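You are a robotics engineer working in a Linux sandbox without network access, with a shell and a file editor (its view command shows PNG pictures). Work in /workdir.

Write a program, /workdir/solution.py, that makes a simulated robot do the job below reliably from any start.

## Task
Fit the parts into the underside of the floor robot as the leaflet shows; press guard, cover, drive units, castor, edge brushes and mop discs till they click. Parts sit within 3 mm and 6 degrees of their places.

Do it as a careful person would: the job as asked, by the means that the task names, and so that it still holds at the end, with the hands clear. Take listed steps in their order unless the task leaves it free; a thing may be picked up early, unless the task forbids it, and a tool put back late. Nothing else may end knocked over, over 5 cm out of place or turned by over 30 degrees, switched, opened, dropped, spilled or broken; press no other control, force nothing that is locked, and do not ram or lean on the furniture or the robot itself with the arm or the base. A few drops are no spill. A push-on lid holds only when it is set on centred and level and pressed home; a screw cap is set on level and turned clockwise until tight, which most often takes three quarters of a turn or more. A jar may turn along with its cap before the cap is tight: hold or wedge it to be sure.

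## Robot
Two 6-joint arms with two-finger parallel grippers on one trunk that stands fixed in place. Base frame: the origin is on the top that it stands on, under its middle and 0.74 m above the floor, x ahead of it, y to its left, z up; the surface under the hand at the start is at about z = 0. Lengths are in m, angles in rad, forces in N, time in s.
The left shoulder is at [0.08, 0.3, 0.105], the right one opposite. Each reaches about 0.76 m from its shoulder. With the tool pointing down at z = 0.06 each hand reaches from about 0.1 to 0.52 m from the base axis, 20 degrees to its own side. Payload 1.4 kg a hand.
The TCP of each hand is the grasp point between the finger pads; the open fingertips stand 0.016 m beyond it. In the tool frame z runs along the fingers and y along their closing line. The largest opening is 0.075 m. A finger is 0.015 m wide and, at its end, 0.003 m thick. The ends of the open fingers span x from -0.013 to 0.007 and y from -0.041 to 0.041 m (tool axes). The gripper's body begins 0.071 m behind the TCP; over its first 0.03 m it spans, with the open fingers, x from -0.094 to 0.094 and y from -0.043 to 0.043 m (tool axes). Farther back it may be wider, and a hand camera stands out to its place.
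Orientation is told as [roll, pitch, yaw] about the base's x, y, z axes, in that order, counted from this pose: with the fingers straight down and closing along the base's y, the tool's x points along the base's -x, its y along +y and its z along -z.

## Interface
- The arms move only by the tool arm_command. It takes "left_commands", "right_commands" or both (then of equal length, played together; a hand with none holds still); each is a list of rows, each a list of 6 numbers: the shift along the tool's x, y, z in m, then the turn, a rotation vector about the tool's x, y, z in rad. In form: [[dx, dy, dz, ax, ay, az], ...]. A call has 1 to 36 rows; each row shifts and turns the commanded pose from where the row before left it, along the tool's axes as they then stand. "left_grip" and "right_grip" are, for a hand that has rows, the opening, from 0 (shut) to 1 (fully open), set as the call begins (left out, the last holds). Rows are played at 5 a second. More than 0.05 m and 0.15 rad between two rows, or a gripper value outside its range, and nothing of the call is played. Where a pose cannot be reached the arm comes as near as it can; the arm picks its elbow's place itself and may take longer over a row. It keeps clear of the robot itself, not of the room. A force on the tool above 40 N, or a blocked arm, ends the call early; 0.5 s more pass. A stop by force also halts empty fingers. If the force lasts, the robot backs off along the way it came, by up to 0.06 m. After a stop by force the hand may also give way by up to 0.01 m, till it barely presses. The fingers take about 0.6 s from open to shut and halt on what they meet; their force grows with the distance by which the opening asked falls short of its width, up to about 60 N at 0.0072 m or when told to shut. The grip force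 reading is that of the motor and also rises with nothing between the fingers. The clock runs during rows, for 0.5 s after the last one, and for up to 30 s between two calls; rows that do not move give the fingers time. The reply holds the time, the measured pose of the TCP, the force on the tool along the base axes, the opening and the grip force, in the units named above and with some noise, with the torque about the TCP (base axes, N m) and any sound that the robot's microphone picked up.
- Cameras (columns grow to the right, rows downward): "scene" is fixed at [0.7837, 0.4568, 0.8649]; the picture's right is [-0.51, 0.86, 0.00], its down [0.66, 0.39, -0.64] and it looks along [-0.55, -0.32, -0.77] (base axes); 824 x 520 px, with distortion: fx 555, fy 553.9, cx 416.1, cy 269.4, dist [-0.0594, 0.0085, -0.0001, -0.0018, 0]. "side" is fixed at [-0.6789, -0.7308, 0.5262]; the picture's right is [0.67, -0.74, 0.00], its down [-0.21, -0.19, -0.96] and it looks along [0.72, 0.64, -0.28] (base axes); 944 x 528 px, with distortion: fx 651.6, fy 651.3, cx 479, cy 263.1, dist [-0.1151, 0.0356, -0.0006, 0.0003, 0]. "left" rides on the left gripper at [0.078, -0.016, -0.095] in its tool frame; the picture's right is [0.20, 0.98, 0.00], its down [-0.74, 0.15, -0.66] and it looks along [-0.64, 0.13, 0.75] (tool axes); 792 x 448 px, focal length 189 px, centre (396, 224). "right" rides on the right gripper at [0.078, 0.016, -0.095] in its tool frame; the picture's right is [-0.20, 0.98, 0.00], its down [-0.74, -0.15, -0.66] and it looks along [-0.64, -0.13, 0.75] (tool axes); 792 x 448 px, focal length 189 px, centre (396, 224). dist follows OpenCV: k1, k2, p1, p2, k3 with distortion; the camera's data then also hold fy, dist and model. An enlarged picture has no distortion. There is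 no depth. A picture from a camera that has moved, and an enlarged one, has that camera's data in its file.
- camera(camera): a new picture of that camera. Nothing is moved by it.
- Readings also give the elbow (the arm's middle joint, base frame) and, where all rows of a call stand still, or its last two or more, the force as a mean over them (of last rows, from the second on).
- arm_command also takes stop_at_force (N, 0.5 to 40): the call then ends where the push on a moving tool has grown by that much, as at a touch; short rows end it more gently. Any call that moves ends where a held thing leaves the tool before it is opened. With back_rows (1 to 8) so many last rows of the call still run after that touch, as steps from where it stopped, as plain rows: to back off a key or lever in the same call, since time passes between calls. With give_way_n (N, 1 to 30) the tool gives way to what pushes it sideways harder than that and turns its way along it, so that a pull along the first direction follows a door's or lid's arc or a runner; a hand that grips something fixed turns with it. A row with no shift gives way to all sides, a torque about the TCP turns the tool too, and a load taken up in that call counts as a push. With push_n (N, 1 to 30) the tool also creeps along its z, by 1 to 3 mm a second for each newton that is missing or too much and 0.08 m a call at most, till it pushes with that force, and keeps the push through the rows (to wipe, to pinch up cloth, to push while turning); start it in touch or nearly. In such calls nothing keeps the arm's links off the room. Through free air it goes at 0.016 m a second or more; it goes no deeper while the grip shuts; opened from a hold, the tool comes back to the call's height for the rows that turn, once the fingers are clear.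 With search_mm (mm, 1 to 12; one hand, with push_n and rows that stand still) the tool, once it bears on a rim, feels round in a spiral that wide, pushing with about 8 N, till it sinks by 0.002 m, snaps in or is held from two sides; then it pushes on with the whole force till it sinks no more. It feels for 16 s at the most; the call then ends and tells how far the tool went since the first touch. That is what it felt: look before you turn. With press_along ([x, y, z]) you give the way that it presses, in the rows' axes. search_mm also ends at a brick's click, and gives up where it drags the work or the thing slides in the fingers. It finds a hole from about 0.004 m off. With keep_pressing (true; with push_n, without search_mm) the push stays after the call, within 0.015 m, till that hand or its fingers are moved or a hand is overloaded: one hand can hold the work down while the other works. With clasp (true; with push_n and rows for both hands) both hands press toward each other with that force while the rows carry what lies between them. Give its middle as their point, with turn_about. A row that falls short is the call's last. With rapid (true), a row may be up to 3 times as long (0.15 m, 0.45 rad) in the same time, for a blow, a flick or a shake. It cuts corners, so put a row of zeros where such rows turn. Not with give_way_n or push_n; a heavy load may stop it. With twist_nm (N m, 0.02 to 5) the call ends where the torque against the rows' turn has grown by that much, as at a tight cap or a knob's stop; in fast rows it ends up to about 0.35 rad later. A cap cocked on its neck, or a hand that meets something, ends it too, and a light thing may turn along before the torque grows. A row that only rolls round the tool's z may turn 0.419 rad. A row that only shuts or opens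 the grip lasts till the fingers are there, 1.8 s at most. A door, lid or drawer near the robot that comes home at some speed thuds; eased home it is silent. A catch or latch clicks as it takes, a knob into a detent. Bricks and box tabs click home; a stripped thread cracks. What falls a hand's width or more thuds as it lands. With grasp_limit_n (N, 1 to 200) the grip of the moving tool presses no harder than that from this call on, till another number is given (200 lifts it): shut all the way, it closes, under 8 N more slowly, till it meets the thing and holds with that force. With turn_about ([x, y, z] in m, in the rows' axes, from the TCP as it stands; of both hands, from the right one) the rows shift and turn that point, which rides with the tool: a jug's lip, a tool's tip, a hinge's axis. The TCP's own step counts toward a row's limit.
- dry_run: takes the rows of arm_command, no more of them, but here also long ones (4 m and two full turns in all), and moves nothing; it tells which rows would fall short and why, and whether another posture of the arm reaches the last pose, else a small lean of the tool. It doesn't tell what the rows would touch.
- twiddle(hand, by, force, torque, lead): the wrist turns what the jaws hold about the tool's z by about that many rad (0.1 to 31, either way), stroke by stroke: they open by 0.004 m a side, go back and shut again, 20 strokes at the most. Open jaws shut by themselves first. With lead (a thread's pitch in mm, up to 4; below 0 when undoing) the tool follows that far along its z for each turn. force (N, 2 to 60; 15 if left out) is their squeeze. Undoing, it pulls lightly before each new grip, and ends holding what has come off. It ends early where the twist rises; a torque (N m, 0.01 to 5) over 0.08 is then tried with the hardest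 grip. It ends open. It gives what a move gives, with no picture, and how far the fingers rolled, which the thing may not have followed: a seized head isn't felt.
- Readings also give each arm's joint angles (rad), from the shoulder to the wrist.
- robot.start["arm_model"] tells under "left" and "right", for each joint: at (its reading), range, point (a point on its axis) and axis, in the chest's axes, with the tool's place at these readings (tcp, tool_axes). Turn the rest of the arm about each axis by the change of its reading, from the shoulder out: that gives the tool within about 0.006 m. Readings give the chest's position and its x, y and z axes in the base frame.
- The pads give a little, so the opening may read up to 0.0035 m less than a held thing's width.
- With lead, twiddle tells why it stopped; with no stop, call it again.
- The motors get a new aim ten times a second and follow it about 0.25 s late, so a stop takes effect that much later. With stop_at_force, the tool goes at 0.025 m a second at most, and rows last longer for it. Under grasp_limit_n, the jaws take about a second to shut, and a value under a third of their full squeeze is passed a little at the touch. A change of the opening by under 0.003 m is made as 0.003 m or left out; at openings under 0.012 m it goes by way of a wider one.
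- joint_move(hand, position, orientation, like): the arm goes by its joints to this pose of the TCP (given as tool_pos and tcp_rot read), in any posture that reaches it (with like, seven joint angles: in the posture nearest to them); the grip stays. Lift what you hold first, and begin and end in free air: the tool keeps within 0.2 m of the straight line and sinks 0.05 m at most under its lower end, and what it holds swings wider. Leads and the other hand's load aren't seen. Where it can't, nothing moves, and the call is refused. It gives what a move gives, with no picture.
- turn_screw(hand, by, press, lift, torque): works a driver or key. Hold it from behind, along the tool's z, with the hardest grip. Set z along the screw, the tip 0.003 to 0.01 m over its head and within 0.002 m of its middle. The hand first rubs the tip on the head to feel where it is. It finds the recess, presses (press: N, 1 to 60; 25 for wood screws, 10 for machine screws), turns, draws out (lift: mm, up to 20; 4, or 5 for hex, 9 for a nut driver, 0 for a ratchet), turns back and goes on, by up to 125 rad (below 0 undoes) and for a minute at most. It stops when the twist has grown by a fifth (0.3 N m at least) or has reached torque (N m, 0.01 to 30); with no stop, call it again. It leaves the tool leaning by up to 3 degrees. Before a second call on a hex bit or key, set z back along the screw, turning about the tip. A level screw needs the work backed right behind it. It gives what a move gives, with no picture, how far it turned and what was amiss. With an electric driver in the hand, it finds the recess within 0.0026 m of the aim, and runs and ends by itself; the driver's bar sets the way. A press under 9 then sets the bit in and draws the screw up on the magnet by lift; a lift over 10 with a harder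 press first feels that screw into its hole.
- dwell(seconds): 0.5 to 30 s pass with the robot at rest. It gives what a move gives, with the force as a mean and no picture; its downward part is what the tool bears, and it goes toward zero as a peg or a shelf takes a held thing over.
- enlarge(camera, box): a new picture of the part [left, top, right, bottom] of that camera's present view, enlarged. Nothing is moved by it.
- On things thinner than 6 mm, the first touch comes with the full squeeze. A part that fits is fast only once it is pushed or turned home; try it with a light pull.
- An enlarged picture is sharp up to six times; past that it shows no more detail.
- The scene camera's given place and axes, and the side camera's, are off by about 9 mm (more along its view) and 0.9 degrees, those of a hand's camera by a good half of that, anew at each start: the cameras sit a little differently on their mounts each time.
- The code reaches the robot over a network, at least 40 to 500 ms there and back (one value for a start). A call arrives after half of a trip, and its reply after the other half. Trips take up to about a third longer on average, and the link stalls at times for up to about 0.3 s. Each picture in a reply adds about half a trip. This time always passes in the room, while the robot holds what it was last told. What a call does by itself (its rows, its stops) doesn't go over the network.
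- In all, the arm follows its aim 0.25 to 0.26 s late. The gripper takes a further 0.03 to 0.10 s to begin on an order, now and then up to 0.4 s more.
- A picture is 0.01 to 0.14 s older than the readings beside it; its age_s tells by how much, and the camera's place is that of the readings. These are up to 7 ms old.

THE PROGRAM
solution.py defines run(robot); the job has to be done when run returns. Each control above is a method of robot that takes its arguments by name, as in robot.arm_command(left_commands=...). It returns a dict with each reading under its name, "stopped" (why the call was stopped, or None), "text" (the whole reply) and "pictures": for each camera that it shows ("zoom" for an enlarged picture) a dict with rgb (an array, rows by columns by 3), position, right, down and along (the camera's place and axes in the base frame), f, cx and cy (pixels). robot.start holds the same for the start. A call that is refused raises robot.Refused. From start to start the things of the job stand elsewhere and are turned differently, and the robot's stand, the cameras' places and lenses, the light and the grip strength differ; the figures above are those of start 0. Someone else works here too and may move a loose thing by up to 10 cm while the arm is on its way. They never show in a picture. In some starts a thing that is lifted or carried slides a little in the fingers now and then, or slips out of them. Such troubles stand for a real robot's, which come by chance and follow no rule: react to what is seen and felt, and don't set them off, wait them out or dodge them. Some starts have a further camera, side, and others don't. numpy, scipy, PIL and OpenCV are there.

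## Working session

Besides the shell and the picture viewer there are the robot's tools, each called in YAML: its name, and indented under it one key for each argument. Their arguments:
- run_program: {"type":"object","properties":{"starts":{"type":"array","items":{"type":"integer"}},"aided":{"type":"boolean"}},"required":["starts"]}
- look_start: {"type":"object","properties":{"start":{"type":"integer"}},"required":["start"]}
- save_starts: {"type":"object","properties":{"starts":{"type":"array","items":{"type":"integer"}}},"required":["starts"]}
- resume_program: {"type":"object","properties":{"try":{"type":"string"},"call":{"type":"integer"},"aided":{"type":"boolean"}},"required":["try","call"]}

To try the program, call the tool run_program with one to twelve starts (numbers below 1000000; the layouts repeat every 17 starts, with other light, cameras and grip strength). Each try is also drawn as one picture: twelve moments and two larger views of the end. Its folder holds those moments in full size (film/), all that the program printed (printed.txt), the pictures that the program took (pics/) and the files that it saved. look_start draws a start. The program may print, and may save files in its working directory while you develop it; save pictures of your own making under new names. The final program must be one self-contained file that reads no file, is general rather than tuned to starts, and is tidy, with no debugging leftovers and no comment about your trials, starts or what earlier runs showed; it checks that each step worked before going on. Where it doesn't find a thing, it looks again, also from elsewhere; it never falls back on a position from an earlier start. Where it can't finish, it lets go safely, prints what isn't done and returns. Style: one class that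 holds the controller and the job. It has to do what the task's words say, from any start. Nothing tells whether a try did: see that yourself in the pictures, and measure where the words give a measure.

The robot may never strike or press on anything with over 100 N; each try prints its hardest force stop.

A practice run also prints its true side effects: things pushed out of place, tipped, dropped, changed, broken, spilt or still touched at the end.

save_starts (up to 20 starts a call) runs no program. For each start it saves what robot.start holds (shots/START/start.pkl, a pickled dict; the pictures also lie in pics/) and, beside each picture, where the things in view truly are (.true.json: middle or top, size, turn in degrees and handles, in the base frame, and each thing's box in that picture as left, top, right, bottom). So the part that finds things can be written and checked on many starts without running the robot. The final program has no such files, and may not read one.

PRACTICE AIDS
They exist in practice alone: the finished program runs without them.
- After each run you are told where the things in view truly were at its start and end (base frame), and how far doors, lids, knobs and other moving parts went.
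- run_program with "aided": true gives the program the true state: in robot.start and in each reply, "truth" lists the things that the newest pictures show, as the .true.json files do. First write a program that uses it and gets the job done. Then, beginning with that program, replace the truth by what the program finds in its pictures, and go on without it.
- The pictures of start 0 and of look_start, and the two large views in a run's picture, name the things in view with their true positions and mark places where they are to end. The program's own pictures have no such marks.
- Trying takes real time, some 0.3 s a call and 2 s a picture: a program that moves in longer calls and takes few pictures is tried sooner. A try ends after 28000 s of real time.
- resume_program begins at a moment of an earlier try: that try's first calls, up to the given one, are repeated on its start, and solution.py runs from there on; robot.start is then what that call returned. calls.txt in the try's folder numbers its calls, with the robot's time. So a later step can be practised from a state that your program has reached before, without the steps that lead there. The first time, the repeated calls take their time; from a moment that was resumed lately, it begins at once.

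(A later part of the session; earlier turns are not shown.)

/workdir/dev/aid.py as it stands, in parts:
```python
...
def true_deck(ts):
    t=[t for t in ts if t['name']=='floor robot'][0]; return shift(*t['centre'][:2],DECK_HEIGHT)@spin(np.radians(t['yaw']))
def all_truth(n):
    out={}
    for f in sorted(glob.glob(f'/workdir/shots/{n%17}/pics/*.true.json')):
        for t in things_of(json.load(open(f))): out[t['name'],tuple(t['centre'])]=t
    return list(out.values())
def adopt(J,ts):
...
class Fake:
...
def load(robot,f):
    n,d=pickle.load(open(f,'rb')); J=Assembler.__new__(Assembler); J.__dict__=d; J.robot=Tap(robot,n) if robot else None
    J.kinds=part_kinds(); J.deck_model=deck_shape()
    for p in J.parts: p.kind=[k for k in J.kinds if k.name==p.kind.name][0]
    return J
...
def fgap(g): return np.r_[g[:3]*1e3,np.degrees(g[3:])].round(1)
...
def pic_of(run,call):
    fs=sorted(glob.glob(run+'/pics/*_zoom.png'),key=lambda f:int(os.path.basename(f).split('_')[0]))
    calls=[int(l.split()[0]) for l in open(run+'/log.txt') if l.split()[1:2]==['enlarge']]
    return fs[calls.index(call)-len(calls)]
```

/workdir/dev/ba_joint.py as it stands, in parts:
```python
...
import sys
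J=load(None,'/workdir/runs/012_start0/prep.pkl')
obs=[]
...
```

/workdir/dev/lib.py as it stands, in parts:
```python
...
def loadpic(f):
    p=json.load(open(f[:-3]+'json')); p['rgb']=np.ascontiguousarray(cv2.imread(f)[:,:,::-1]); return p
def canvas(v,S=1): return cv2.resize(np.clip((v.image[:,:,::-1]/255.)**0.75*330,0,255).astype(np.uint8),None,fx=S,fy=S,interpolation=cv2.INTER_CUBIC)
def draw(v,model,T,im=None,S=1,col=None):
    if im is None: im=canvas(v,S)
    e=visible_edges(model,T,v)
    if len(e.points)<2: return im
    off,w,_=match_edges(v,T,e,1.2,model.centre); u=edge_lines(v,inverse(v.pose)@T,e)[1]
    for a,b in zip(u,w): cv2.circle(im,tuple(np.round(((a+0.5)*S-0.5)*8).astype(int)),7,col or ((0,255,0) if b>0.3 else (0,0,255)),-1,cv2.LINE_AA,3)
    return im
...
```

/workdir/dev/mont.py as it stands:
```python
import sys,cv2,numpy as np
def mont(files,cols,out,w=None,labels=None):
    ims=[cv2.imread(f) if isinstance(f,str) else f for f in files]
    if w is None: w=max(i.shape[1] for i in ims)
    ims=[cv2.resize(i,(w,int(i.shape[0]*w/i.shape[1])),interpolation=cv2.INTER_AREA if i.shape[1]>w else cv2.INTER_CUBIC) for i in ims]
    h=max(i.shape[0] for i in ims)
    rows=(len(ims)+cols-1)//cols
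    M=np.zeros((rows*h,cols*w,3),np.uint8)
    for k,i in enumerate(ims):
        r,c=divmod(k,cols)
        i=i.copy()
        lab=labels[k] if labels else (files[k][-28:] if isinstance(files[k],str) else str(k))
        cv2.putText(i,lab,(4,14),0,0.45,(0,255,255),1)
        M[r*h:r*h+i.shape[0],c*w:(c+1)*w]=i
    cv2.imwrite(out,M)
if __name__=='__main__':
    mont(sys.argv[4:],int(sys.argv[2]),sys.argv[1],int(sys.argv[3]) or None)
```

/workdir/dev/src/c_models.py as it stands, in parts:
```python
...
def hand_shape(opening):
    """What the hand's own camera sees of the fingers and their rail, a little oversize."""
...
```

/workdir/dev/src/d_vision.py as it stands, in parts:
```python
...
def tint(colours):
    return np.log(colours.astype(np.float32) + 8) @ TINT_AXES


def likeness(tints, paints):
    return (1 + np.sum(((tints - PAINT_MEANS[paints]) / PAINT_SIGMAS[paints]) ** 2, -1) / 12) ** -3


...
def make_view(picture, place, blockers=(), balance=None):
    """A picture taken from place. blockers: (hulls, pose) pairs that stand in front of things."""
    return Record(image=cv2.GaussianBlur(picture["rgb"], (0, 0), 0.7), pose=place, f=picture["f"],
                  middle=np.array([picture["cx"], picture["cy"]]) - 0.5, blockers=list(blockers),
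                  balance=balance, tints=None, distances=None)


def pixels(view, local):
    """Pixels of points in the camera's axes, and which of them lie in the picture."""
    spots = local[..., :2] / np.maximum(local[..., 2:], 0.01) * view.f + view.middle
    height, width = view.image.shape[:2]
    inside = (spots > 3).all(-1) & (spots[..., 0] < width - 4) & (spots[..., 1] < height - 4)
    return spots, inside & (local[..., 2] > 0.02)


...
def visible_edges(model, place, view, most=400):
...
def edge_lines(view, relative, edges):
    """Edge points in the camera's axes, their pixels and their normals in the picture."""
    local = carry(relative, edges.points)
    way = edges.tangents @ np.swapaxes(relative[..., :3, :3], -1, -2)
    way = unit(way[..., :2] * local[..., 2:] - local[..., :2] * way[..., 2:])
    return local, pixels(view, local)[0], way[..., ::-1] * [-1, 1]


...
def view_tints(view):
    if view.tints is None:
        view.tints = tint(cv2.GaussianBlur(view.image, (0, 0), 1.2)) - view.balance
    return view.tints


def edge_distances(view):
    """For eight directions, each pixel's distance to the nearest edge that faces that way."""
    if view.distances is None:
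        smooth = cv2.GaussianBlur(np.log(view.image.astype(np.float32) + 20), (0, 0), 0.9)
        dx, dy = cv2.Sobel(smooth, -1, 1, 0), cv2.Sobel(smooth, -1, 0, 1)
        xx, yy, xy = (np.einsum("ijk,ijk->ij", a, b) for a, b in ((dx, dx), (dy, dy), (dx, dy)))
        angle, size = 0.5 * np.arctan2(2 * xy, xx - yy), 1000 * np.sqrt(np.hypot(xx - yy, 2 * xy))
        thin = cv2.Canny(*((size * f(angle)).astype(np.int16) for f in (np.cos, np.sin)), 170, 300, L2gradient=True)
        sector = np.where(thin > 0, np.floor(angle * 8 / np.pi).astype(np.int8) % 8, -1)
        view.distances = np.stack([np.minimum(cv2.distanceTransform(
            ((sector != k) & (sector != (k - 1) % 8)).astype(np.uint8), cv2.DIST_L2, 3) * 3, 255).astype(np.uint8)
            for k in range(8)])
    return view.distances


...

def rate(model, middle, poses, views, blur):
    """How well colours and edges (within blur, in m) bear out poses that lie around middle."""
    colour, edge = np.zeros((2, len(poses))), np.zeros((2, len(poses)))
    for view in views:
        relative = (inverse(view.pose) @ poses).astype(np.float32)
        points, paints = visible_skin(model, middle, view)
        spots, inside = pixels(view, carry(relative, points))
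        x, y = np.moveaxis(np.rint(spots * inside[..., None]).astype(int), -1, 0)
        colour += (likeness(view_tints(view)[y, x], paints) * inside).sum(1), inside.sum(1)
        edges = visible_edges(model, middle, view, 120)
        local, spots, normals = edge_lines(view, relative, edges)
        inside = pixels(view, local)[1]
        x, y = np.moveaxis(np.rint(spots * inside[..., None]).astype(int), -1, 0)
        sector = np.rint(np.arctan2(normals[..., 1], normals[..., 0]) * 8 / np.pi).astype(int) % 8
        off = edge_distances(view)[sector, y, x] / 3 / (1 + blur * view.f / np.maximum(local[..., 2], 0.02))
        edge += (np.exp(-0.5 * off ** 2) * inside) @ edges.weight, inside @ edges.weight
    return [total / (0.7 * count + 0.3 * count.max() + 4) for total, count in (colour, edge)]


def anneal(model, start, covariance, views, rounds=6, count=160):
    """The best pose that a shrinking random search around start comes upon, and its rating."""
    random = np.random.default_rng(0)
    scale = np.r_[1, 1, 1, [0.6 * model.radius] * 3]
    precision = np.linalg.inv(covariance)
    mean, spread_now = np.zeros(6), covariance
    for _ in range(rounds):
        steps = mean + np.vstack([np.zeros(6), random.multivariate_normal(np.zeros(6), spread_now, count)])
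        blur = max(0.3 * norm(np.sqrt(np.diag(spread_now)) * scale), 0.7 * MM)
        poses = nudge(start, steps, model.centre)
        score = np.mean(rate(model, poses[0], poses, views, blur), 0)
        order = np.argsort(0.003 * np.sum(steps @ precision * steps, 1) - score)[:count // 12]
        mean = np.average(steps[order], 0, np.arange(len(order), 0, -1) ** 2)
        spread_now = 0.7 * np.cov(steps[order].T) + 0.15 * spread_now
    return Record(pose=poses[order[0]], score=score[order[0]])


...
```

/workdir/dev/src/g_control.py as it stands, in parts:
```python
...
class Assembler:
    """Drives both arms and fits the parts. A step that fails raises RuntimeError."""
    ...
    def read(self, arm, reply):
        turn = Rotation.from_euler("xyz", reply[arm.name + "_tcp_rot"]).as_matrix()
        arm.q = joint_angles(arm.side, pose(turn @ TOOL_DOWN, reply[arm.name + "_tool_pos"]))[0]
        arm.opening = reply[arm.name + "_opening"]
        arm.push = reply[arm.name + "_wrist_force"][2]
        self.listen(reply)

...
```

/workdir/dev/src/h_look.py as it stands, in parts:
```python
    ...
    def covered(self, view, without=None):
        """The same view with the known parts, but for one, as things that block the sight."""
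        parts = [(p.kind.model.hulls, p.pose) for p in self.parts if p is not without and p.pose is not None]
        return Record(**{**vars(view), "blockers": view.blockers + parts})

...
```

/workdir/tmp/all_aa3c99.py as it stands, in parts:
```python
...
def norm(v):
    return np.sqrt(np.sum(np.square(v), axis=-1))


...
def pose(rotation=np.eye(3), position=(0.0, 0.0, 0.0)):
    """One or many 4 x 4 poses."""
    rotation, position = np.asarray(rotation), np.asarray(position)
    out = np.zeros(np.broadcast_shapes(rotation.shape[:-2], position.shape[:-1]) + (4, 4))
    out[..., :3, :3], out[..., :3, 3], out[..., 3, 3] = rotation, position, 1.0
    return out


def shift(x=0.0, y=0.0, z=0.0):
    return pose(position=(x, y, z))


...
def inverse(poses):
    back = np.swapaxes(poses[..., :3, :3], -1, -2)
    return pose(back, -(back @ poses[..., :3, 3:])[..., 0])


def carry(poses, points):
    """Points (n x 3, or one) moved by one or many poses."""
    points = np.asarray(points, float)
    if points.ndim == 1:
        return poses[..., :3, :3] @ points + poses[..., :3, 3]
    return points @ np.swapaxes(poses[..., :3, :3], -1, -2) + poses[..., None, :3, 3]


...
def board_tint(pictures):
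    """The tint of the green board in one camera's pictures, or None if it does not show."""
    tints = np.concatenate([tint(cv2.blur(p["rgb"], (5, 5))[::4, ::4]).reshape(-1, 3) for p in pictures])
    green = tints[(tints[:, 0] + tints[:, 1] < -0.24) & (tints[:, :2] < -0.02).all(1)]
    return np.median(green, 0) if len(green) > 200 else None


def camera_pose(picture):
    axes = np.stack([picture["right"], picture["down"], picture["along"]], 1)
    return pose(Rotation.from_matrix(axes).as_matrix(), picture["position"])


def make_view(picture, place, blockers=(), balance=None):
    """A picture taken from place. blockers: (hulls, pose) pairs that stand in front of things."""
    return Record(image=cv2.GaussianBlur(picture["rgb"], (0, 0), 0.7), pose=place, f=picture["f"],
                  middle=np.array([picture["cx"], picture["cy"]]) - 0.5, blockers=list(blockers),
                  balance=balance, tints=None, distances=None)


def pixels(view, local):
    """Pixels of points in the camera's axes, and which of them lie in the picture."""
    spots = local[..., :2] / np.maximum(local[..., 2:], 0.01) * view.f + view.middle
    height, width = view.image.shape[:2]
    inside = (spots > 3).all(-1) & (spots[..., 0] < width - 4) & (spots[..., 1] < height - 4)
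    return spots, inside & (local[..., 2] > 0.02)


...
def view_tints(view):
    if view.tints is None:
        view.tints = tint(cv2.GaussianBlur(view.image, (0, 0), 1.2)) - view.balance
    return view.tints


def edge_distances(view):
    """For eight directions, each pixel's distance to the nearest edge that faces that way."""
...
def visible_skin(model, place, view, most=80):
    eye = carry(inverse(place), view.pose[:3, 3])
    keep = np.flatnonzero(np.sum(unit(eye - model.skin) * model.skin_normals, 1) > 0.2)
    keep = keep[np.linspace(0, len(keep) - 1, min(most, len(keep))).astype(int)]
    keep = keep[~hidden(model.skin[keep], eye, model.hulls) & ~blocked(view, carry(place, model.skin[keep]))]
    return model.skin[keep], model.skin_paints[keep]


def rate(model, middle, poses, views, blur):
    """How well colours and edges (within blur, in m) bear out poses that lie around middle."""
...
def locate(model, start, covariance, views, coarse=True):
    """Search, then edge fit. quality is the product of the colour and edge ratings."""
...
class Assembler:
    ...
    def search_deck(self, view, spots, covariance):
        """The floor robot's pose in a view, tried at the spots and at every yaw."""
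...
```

run_program:
  starts: [102,103,104,105,106,107]

```text
start 102: the program crashed; ended at 17 s after 12 calls; force stops 0; side effects: none; picture: runs/021_start102/film.png
truly, at the start (base frame, m): floor robot middle [0.343, 0.17, 0.049], turned -90.0 degrees; brush roller middle [0.455, 0.416, 0.028], turned 101.0 degrees; battery pack middle [0.292, 0.421, 0.028], turned 178.0 degrees; dust box middle [0.33, -0.04, 0.029], turned -90.0 degrees; filter cassette middle [0.485, -0.18, 0.022], turned -17.0 degrees; roller guard middle [0.375, 0.44, 0.019], turned -90.0 degrees; battery cover middle [0.195, 0.39, 0.018], turned 149.0 degrees; drive unit middle [0.435, -0.02, 0.039], turned -90.0 degrees; edge brush middle [0.287, 0.5, 0.023], turned -90.0 degrees; mop disc middle [0.144, -0.072, 0.011], turned -118.0 degrees; drive unit middle [0.427, -0.09, 0.026], turned 44.0 degrees; edge brush middle [0.207, 0.534, 0.023], turned -81.0 degrees; mop disc middle [0.256, -0.038, 0.023], turned -6.0 degrees; ball castor middle [0.382, -0.191, 0.026], turned -141.0 degrees; floor robot board middle [0.335, 0.17, 0.006], turned -90.0 degrees; floor robot leaflet middle [0.612, 0.173, 0.133], turned -91.0 degrees
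truly, at the end (base frame, m): floor robot middle [0.343, 0.17, 0.049], turned -90.0 degrees; brush roller middle [0.455, 0.416, 0.028], turned 101.0 degrees; battery pack middle [0.292, 0.421, 0.028], turned 178.0 degrees; dust box middle [0.33, -0.04, 0.029], turned -90.0 degrees; filter cassette middle [0.485, -0.18, 0.022], turned -17.0 degrees; roller guard middle [0.375, 0.44, 0.019], turned -90.0 degrees; battery cover middle [0.195, 0.39, 0.018], turned 149.0 degrees; drive unit middle [0.435, -0.02, 0.039], turned -90.0 degrees; edge brush middle [0.287, 0.5, 0.023], turned -90.0 degrees; mop disc middle [0.144, -0.072, 0.011], turned -118.0 degrees; drive unit middle [0.427, -0.09, 0.026], turned 44.0 degrees; edge brush middle [0.207, 0.534, 0.023], turned -81.0 degrees; mop disc middle [0.256, -0.038, 0.023], turned -6.0 degrees; ball castor middle [0.382, -0.191, 0.026], turned -141.0 degrees; floor robot board middle [0.335, 0.17, 0.006], turned -90.0 degrees
Traceback (most recent call last):
  File "solution.py", line 4, in run
    t0=time.time(); J=Assembler(Tap(robot)); J.prepare(); save(J,'prep'); t1=time.time()
                                             ~~~~~~~~~^^
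  File "/workdir/dev/../tmp/all_aa3c99.py", line 1195, in prepare
    self.find_floor_robot()
    ~~~~~~~~~~~~~~~~~~~~~^^
  File "/workdir/dev/../tmp/all_aa3c99.py", line 1145, in find_floor_robot
    raise RuntimeError("the floor robot was not found")
RuntimeError: the floor robot was not found

start 103: the program ran to its end; ended at 507 s after 165 calls; force stops 0; side effects: none; picture: runs/021_start103/film.png
truly, at the start (base frame, m): floor robot middle [0.337, -0.132, 0.049], turned -91.0 degrees; brush roller middle [0.5, 0.19, 0.025], turned -109.0 degrees; battery pack middle [0.297, 0.083, 0.028], turned -91.0 degrees; dust box middle [0.334, -0.329, 0.029], turned -179.0 degrees; filter cassette middle [0.454, -0.394, 0.022], turned -27.0 degrees; roller guard middle [0.373, 0.137, 0.019], turned -91.0 degrees; battery cover middle [0.167, 0.085, 0.017], turned 18.0 degrees; drive unit middle [0.426, -0.324, 0.039], turned -91.0 degrees; edge brush middle [0.293, 0.221, 0.023], turned -118.0 degrees; mop disc middle [0.223, -0.467, 0.023], turned -178.0 degrees; drive unit middle [0.495, -0.511, 0.024], turned -9.0 degrees; edge brush middle [0.186, 0.249, 0.023], turned 122.0 degrees; mop disc middle [0.137, -0.443, 0.011], turned 72.0 degrees; ball castor middle [0.309, -0.425, 0.026], turned 59.0 degrees; floor robot board middle [0.329, -0.132, 0.006], turned -91.0 degrees
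truly, at the end (base frame, m): floor robot middle [0.337, -0.132, 0.049], turned -91.0 degrees; brush roller middle [0.5, 0.19, 0.025], turned -109.0 degrees; battery pack middle [0.297, 0.083, 0.028], turned -91.0 degrees; dust box middle [0.334, -0.329, 0.029], turned -179.0 degrees; filter cassette middle [0.454, -0.394, 0.022], turned -27.0 degrees; roller guard middle [0.373, 0.137, 0.019], turned -91.0 degrees; battery cover middle [0.167, 0.085, 0.017], turned 18.0 degrees; drive unit middle [0.426, -0.324, 0.039], turned -91.0 degrees; edge brush middle [0.293, 0.221, 0.023], turned -118.0 degrees; mop disc middle [0.223, -0.467, 0.023], turned -178.0 degrees; drive unit middle [0.495, -0.511, 0.024], turned -9.0 degrees; edge brush middle [0.186, 0.249, 0.023], turned 122.0 degrees; mop disc middle [0.137, -0.443, 0.011], turned 72.0 degrees; ball castor middle [0.309, -0.425, 0.026], turned 59.0 degrees
prep 73 views 133 [3, 3, 3, 3, 3, 3, 3, 3, 3, 3, 3, 3, 3, 3] [9, 9]

start 104: the program ran to its end; ended at 501 s after 167 calls; force stops 0; side effects: none; picture: runs/021_start104/film.png
truly, at the start (base frame, m): floor robot middle [0.342, -0.017, 0.049], turned 95.0 degrees; brush roller middle [0.45, 0.24, 0.028], turned -90.0 degrees; battery pack middle [0.3, 0.185, 0.028], turned -90.0 degrees; dust box middle [0.33, -0.24, 0.029], turned -90.0 degrees; filter cassette middle [0.428, -0.411, 0.022], turned -55.0 degrees; roller guard middle [0.375, 0.24, 0.019], turned -90.0 degrees; battery cover middle [0.03, 0.135, 0.006], turned -140.0 degrees; drive unit middle [0.435, -0.22, 0.039], turned -90.0 degrees; edge brush middle [0.287, 0.27, 0.023], turned -4.0 degrees; mop disc middle [0.182, -0.225, 0.023], turned -99.0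 degrees; drive unit middle [0.414, -0.292, 0.026], turned 30.0 degrees; edge brush middle [0.195, 0.346, 0.023], turned 104.0 degrees; mop disc middle [0.213, -0.342, 0.023], turned -123.0 degrees; ball castor middle [0.326, -0.503, 0.014], turned 74.0 degrees; floor robot board middle [0.335, -0.03, 0.006], turned -90.0 degrees; floor robot leaflet middle [0.605, -0.03, 0.133], turned -90.0 degrees
truly, at the end (base frame, m): floor robot middle [0.342, -0.017, 0.049], turned 95.0 degrees; brush roller middle [0.45, 0.24, 0.028], turned -90.0 degrees; battery pack middle [0.3, 0.185, 0.028], turned -90.0 degrees; dust box middle [0.33, -0.24, 0.029], turned -90.0 degrees; filter cassette middle [0.428, -0.411, 0.022], turned -55.0 degrees; roller guard middle [0.375, 0.24, 0.019], turned -90.0 degrees; battery cover middle [0.03, 0.135, 0.006], turned -140.0 degrees; drive unit middle [0.435, -0.22, 0.039], turned -90.0 degrees; edge brush middle [0.287, 0.27, 0.023], turned -4.0 degrees; mop disc middle [0.182, -0.225, 0.023], turned -99.0 degrees; drive unit middle [0.414, -0.292, 0.026], turned 30.0 degrees; edge brush middle [0.195, 0.346, 0.023], turned 104.0 degrees; mop disc middle [0.213, -0.342, 0.023], turned -123.0 degrees; ball castor middle [0.326, -0.503, 0.014], turned 74.0 degrees
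truly, parts that move: teal card box back wall turns from 90 (shut) to 0 (open) degrees: -0 at the start, -0 to -0 on the way, -0 at the end; teal card box inner wall turns from 90 (shut) to 0 (open) degrees: 0 at the start, 0 to 0 on the way, 0 at the end; teal card box front wall turns from 90 (shut) to 0 (open) degrees: -0 at the start, -0 to -0 on the way, -0 at the end; teal card box lid flap turns from 90 (shut) to 0 (open) degrees: 0 at the start, 0 to 0 on the way, 0 at the end; teal card box wall top turns from 90 (shut) to 0 (open) degrees: -0 at the start, -0 to -0 on the way, -0 at the end; teal card box lid turns from 90 (shut) to 0 (open) degrees: -0 at the start, -0 to -0 on the way, -0 at the end
prep 79 views 135 [3, 3, 3, 3, 3, 3, 3, 3, 3, 3, 3, 3, 3, 3] [9, 9]

start 105: the program crashed; ended at 16 s after 14 calls; force stops 0; side effects: none; picture: runs/021_start105/film.png
truly, at the start (base frame, m): floor robot middle [0.343, 0.17, 0.049], turned -90.0 degrees; brush roller middle [0.505, 0.442, 0.025], turned -155.0 degrees; battery pack middle [0.3, 0.385, 0.028], turned -90.0 degrees; dust box middle [0.33, -0.04, 0.029], turned -90.0 degrees; filter cassette middle [0.345, -0.147, 0.022], turned -157.0 degrees; roller guard middle [0.375, 0.44, 0.019], turned -90.0 degrees; battery cover middle [0.207, 0.362, 0.018], turned -163.0 degrees; drive unit middle [0.435, -0.02, 0.039], turned -90.0 degrees; edge brush middle [0.306, 0.521, 0.023], turned 83.0 degrees; mop disc middle [0.199, -0.17, 0.023], turned 79.0 degrees; drive unit middle [0.414, -0.218, 0.026], turned -94.0 degrees; edge brush middle [0.187, 0.51, 0.023], turned -169.0 degrees; mop disc middle [0.123, -0.046, 0.011], turned 61.0 degrees; ball castor middle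 [0.487, -0.131, 0.026], turned 67.0 degrees; floor robot board middle [0.335, 0.17, 0.006], turned -90.0 degrees; floor robot leaflet middle [0.605, 0.17, 0.133], turned -90.0 degrees
truly, at the end (base frame, m): floor robot middle [0.343, 0.17, 0.049], turned -90.0 degrees; brush roller middle [0.505, 0.442, 0.025], turned -155.0 degrees; battery pack middle [0.3, 0.385, 0.028], turned -90.0 degrees; dust box middle [0.33, -0.04, 0.029], turned -90.0 degrees; filter cassette middle [0.345, -0.147, 0.022], turned -157.0 degrees; roller guard middle [0.375, 0.44, 0.019], turned -90.0 degrees; battery cover middle [0.207, 0.362, 0.018], turned -163.0 degrees; drive unit middle [0.435, -0.02, 0.039], turned -90.0 degrees; edge brush middle [0.306, 0.521, 0.023], turned 83.0 degrees; mop disc middle [0.199, -0.17, 0.023], turned 79.0 degrees; drive unit middle [0.414, -0.218, 0.026], turned -94.0 degrees; edge brush middle [0.187, 0.51, 0.023], turned -169.0 degrees; mop disc middle [0.123, -0.046, 0.011], turned 61.0 degrees; ball castor middle [0.487, -0.131, 0.026], turned 67.0 degrees; floor robot board middle [0.335, 0.17, 0.006], turned -90.0 degrees
Traceback (most recent call last):
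  File "solution.py", line 4, in run
    t0=time.time(); J=Assembler(Tap(robot)); J.prepare(); save(J,'prep'); t1=time.time()
                                             ~~~~~~~~~^^
  File "/workdir/dev/../tmp/all_aa3c99.py", line 1195, in prepare
    self.find_floor_robot()
    ~~~~~~~~~~~~~~~~~~~~~^^
  File "/workdir/dev/../tmp/all_aa3c99.py", line 1145, in find_floor_robot
    raise RuntimeError("the floor robot was not found")
RuntimeError: the floor robot was not found

start 106: the program ran to its end; ended at 554 s after 173 calls; force stops 0; side effects: none; picture: runs/021_start106/film.png
truly, at the start (base frame, m): floor robot middle [0.339, 0.09, 0.049], turned -90.0 degrees; brush roller middle [0.444, 0.361, 0.028], turned -90.0 degrees; battery pack middle [0.295, 0.305, 0.028], turned -90.0 degrees; dust box middle [0.327, -0.12, 0.029], turned -90.0 degrees; filter cassette middle [0.385, -0.209, 0.022], turned -96.0 degrees; roller guard middle [0.367, 0.402, 0.019], turned 86.0 degrees; battery cover middle [0.02, 0.159, 0.006], turned -113.0 degrees; drive unit middle [0.432, -0.099, 0.039], turned -90.0 degrees; edge brush middle [0.286, 0.436, 0.023], turned 77.0 degrees; mop disc middle [0.143, -0.219, 0.011], turned -110.0 degrees; drive unit middle [0.466, -0.151, 0.026], turned 74.0 degrees; edge brush middle [0.175, 0.46, 0.023], turned -58.0 degrees; mop disc middle [0.24, -0.138, 0.023], turned 76.0 degrees; ball castor middle [0.508, -0.345, 0.014], turned -71.0 degrees; floor robot board middle [0.331, 0.09, 0.006], turned -90.0 degrees; floor robot leaflet middle [0.605, 0.07, 0.133], turned -90.0 degrees
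truly, at the end (base frame, m): floor robot middle [0.339, 0.09, 0.049], turned -90.0 degrees; brush roller middle [0.444, 0.361, 0.028], turned -90.0 degrees; battery pack middle [0.295, 0.305, 0.028], turned -90.0 degrees; dust box middle [0.327, -0.12, 0.029], turned -90.0 degrees; filter cassette middle [0.385, -0.209, 0.022], turned -96.0 degrees; roller guard middle [0.367, 0.402, 0.019], turned 86.0 degrees; battery cover middle [0.02, 0.159, 0.006], turned -113.0 degrees; drive unit middle [0.432, -0.099, 0.039], turned -90.0 degrees; edge brush middle [0.286, 0.436, 0.023], turned 77.0 degrees; mop disc middle [0.143, -0.219, 0.011], turned -110.0 degrees; drive unit middle [0.466, -0.151, 0.026], turned 74.0 degrees; edge brush middle [0.175, 0.46, 0.023], turned -58.0 degrees; mop disc middle [0.24, -0.138, 0.023], turned 76.0 degrees; ball castor middle [0.508, -0.345, 0.014], turned -71.0 degrees
prep 78 views 144 [3, 3, 3, 3, 3, 3, 3, 3, 3, 3, 3, 3, 3, 3] [9, 9]

start 107: the program crashed; ended at 19 s after 14 calls; force stops 0; side effects: none; picture: runs/021_start107/film.png
truly, at the start (base frame, m): floor robot middle [0.343, -0.23, 0.049], turned -90.0 degrees; brush roller middle [0.45, 0.04, 0.028], turned -90.0 degrees; battery pack middle [0.29, 0.014, 0.028], turned 12.0 degrees; dust box middle [0.361, -0.416, 0.029], turned 90.0 degrees; filter cassette middle [0.376, -0.502, 0.022], turned -109.0 degrees; roller guard middle [0.374, 0.078, 0.019], turned 95.0 degrees; battery cover middle [0.165, -0.007, 0.016], turned -17.0 degrees; drive unit middle [0.435, -0.42, 0.039], turned -90.0 degrees; edge brush middle [0.287, 0.1, 0.023], turned -90.0 degrees; mop disc middle [0.128, -0.479, 0.011], turned 54.0 degrees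; drive unit middle [0.322, -0.625, 0.026], turned -87.0 degrees; edge brush middle [0.136, 0.093, 0.011], turned 149.0 degrees; mop disc middle [0.223, -0.474, 0.023], turned -40.0 degrees; ball castor middle [0.61, -0.57, 0.014], turned -3.0 degrees; floor robot board middle [0.335, -0.23, 0.006], turned -90.0 degrees; floor robot leaflet middle [0.605, -0.23, 0.133], turned -90.0 degrees
truly, at the end (base frame, m): floor robot middle [0.343, -0.23, 0.049], turned -90.0 degrees; brush roller middle [0.45, 0.04, 0.028], turned -90.0 degrees; battery pack middle [0.29, 0.014, 0.028], turned 12.0 degrees; dust box middle [0.361, -0.416, 0.029], turned 90.0 degrees; filter cassette middle [0.376, -0.502, 0.022], turned -109.0 degrees; roller guard middle [0.374, 0.078, 0.019], turned 95.0 degrees; battery cover middle [0.165, -0.007, 0.016], turned -17.0 degrees; drive unit middle [0.435, -0.42, 0.039], turned -90.0 degrees; edge brush middle [0.287, 0.1, 0.023], turned -90.0 degrees; mop disc middle [0.128, -0.479, 0.011], turned 54.0 degrees; drive unit middle [0.322, -0.625, 0.026], turned -87.0 degrees; edge brush middle [0.136, 0.093, 0.011], turned 149.0 degrees; mop disc middle [0.223, -0.474, 0.023], turned -40.0 degrees; ball castor middle [0.61, -0.57, 0.014], turned -3.0 degrees; floor robot board middle [0.335, -0.23, 0.006], turned -90.0 degrees
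Traceback (most recent call last):
  File "solution.py", line 4, in run
    t0=time.time(); J=Assembler(Tap(robot)); J.prepare(); save(J,'prep'); t1=time.time()
                                             ~~~~~~~~~^^
  File "/workdir/dev/../tmp/all_aa3c99.py", line 1195, in prepare
    self.find_floor_robot()
    ~~~~~~~~~~~~~~~~~~~~~^^
  File "/workdir/dev/../tmp/all_aa3c99.py", line 1145, in find_floor_robot
    raise RuntimeError("the floor robot was not found")
RuntimeError: the floor robot was not found
```

```bash
cd /workdir; sort -n tmp/mem.txt | tail -1; ls runs/021_start102/pics runs/021_start105/pics | head -40 | tr '\n' ' '; python dev/mont.py tmp/m1.png 3 600 $(for s in 102 105 107; do ls runs/021_start$s/pics/*zoom.png | head -2; done) runs/021_start104/pics/000_scene.png runs/021_start103/pics/000_scene.png runs/021_start106/pics/000_scene.png
```

```text
834
runs/021_start102/pics: 000_left.json 000_left.png 000_right.json 000_right.png 000_scene.json 000_scene.png 000_side.json 000_side.png 009_zoom.json 009_zoom.png 010_zoom.json 010_zoom.png 011_zoom.json 011_zoom.png 012_zoom.json 012_zoom.png 013_zoom.json 013_zoom.png 014_zoom.json 014_zoom.png  runs/021_start105/pics: 000_left.json 000_left.png 000_right.json 000_right.png 000_scene.json 000_scene.png 000_side.json 000_side.png 009_zoom.json 009_zoom.png 010_zoom.json 010_zoom.png 011_zoom.json 011_zoom.png 012_zoom.json 012_zoom.png 013_zoom.json 
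```

View /workdir/tmp/m1.png

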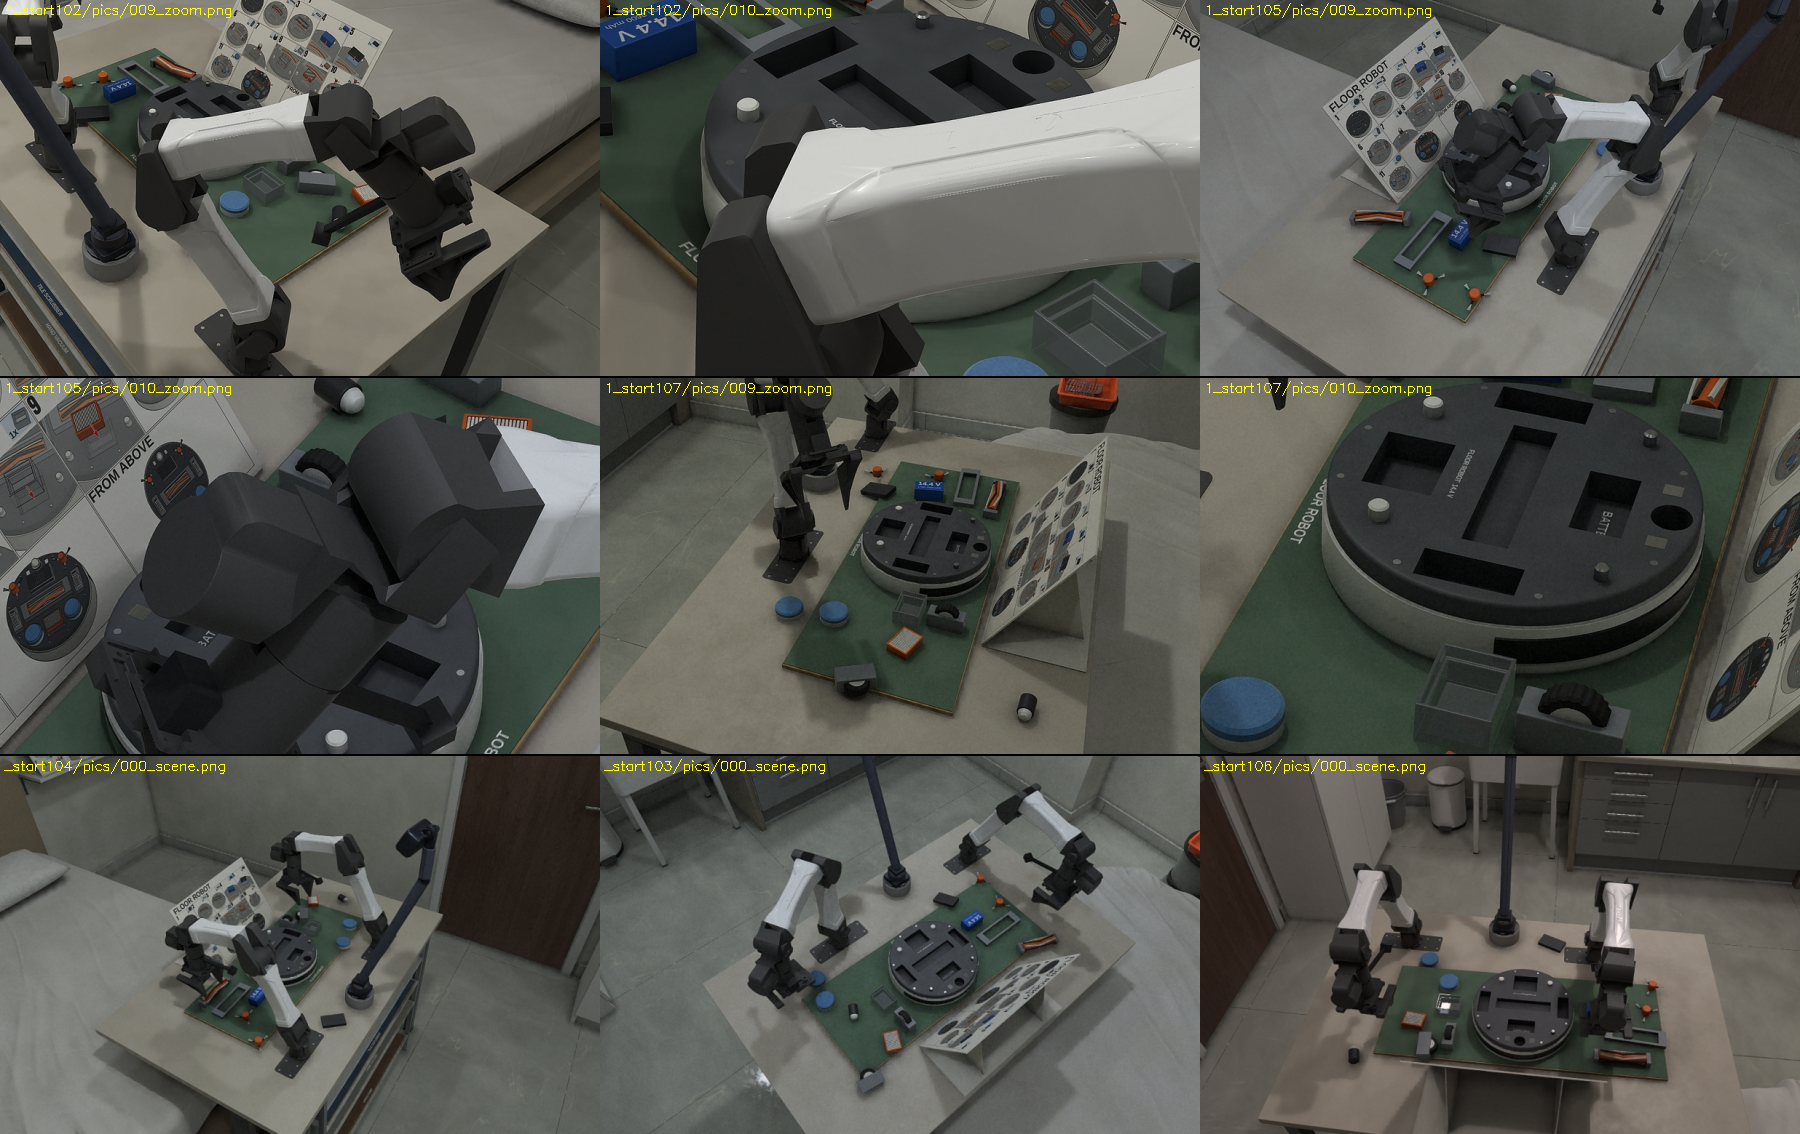

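```bash
cd /workdir/dev; cat > t.py <<'E'
from aid import *
J=Assembler(Fake(5)); d='/workdir/runs/021_start107/pics/'
g=loadpic(d+'000_scene.png'); place=camera_pose(g); w=loadpic(d+'009_zoom.png'); c=loadpic(d+'010_zoom.png')
b=board_tint([w]); print(b,board_tint([c]))
D=true_deck(all_truth(107)); v=make_view(c,place,balance=b)
f=locate(J.deck_model,D,np.diag([.012]*3+[.02,.02,.05])**2,[v]); print(f.quality,f.colour,f.edge,fgap(gap(D,f.pose)))
area = np.array([(x, y, DECK_HEIGHT) for x in np.arange(0.2, 0.56, 0.01) for y in np.arange(-0.4, 0.41, 0.01)])
s=rate(J.deck_model, shift(*area.mean(0)), pose(position=area), [make_view(w,place,balance=b)], 0.01)[0]; print(area[s.argmax()],s.max())
f2=J.search_deck(v,area[s.argmax()]+np.mgrid[-3:4, -3:4, 0:1].reshape(3, -1).T * 0.01,np.diag([.012]*3+[.02,.02,.05])**2); print(f2.quality,f2.colour,f2.edge,fgap(gap(D,f2.pose)))
pts,pa=visible_skin(J.deck_model,f.pose,v,500); u,i=pixels(v,carry(inverse(v.pose)@f.pose,pts)); u=u[i].astype(int); T=view_tints(v)[u[:,1],u[:,0]]
for k in set(pa[i]): print(k,np.median(T[pa[i]==k],0),PAINT_MEANS[k])
e=(edge_distances(v).min(0)==0).astype(np.uint8)*255
mont([draw(v,J.deck_model,f.pose),cv2.cvtColor(e,cv2.COLOR_GRAY2BGR)],2,'/workdir/tmp/m1.png',800)
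E
python t.py
```

```text
[-0.21 -0.2   4.14] [-0.21 -0.2   4.14]
0.706872843330922 0.5829886412009214 0.9257873678865383 [ 18.   18.5 -22.8  -0.4  -0.9  -0.4]
[ 0.37 -0.31  0.07] 0.49025785006009615
0.22990202256859765 0.42190252768026815 0.353945771545655 [ 42.2 -61.7 -11.2  -2.6   0.4 -36.4]
8 [ 0.02  0.01 -0.14] [ 0.   0.  -0.1]
5 [ 0.17  0.2  -0.07] [ 0.17  0.16 -0.35]
7 [0.19 0.14 0.86] [0.19 0.12 0.55]
```

```bash
cd /workdir/dev; cat > ed.py <<'E'
def sub(f,a,b,n=1):
    f='/workdir/dev/'+f
    s=open(f).read(); assert s.count(a)>=1,(f,a); open(f,'w').write(s.replace(a,b) if n==0 else s.replace(a,b,n))
def cut(f,a,b,new):
    """replace from the start of a up to (not including) b; b=None: to the end"""
    f='/workdir/dev/'+f
    s=open(f).read(); i=s.index(a); j=len(s) if b is None else s.index(b,i+1); open(f,'w').write(s[:i]+new+s[j:])
E
python - <<'E'
from ed import *
sub('src/d_vision.py','balance=balance, tints=None, distances=None)','balance=balance, cache={})')
sub('src/d_vision.py','''    if view.tints is None:
        view.tints = tint(cv2.GaussianBlur(view.image, (0, 0), 1.2)) - view.balance
    return view.tints''','''    if "tints" not in view.cache:
        view.cache["tints"] = tint(cv2.GaussianBlur(view.image, (0, 0), 1.2)) - view.balance
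    return view.cache["tints"]''')
sub('src/d_vision.py','if view.distances is None:','if "distances" not in view.cache:')
sub('src/d_vision.py','view.distances = np.stack([np.minimum(cv2.distanceTransform(','view.cache["distances"] = np.stack([np.minimum(cv2.distanceTransform(')
sub('src/d_vision.py','return view.distances','return view.cache["distances"]')
sub('src/d_vision.py','def pixels(view, local):','''def altered(view, **changes):
    return Record(**{**vars(view), **changes})


def pixels(view, local):''')
cut('src/d_vision.py','def rate(model','def anneal','''def rate_colours(model, middle, poses, views, most=80):
    """How well the colours in the views bear out poses that lie around middle."""
    total, count = np.zeros((2, len(poses)))
    for view in views:
        points, paints = visible_skin(model, middle, view, most)
        spots, inside = pixels(view, carry((inverse(view.pose) @ poses).astype(np.float32), points))
        x, y = np.moveaxis(np.rint(spots * inside[..., None]).astype(int), -1, 0)
        total += (likeness(view_tints(view)[y, x], paints) * inside).sum(1)
        count += inside.sum(1)
    return total / (0.7 * count + 0.3 * count.max() + 4)


def rate_edges(model, middle, poses, views, blur):
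    """How well the edges in the views bear them out, to within blur (m)."""
    total, count = np.zeros((2, len(poses)))
    for view in views:
        edges = visible_edges(model, middle, view, 120)
        local, spots, normals = edge_lines(view, (inverse(view.pose) @ poses).astype(np.float32), edges)
        inside = pixels(view, local)[1]
        x, y = np.moveaxis(np.rint(spots * inside[..., None]).astype(int), -1, 0)
        sector = np.rint(np.arctan2(normals[..., 1], normals[..., 0]) * 8 / np.pi).astype(int) % 8
        off = edge_distances(view)[sector, y, x] / 3 / (1 + blur * view.f / np.maximum(local[..., 2], 0.02))
        total += (np.exp(-0.5 * off ** 2) * inside) @ edges.weight
        count += inside @ edges.weight
    return total / (0.7 * count + 0.3 * count.max() + 4)


def rate(model, middle, poses, views, blur):
    return rate_colours(model, middle, poses, views), rate_edges(model, middle, poses, views, blur)


def prospects(model, stances, spots, views, blur, count):
    """The best few poses, apart from each other, out of all stances at all spots, with their ratings."""
    views = [altered(view, blockers=[]) for view in views]
    middle, places = shift(*spots.mean(0)), pose(position=spots)
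    colours = np.max([rate_colours(model, middle @ stance, places @ stance, views, 30)
                      for stance in stances[::len(stances) // 5 + 1]], 0)
    places = places[np.argsort(-colours)[:200]] if colours.max() > 0.2 else places[:0]
    found = []
    if len(places):
        scores = np.array([np.prod(rate(model, middle @ stance, places @ stance, views, blur), 0) for stance in stances])
        for _ in range(count):
            stance, place = np.unravel_index(scores.argmax(), scores.shape)
            found.append((places[place] @ stances[stance], scores[stance, place]))
            alike = norm(gap(stances[stance], stances)[:, 3:]) < 0.5
            scores[np.ix_(alike, norm(places[:, :3, 3] - places[place, :3, 3]) < 0.025)] = 0.0
    return found


''')
sub('src/h_look.py','return Record(**{**vars(view), "blockers": view.blockers + parts})','return altered(view, blockers=view.blockers + parts)')
E
cat > surv.py <<'E'
from aid import *
def patch_data(run):
    J=load(None,run+'/prep.pkl'); out=[]
    for m,recs in pickle.load(open(run+'/views.pkl','rb')):
        vs=[]
        for r in recs:
            p=loadpic(pic_of(run,r['call'])); vs.append(make_view(p,r['pose'],[(hand_shape(.075).hulls,r['tool'])],r['balance']))
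        out.append((m,vs))
    return J,out
E
cat > t.py <<'E'
from surv import *
J,D=patch_data('/workdir/runs/021_start103')
mont([canvas(v) for m,vs in D for v in vs[:2]],6,'/workdir/tmp/m1.png',330)
print([int(v.f) for m,vs in D for v in vs[:2]])
for s in (103,104,106):
    J=load(None,f'/workdir/runs/021_start{s}/prep.pkl'); B=J.board; adopt(J,all_truth(s)); print(fgap(gap(B,J.board)))
E
python t.py
```

```text
[316, 376, 319, 316, 344, 283, 315, 291, 331, 277, 378, 404, 342, 383, 297, 256, 306, 360, 310, 421, 276, 305, 283, 327, 290, 284, 318, 319]
[-0.  -0.4  0.   0.   0.   0.1]
[ 3.7 -4.3  0.   0.   0.  -0.5]
[-2.2 -0.3  0.   0.   0.  -0.1]
```

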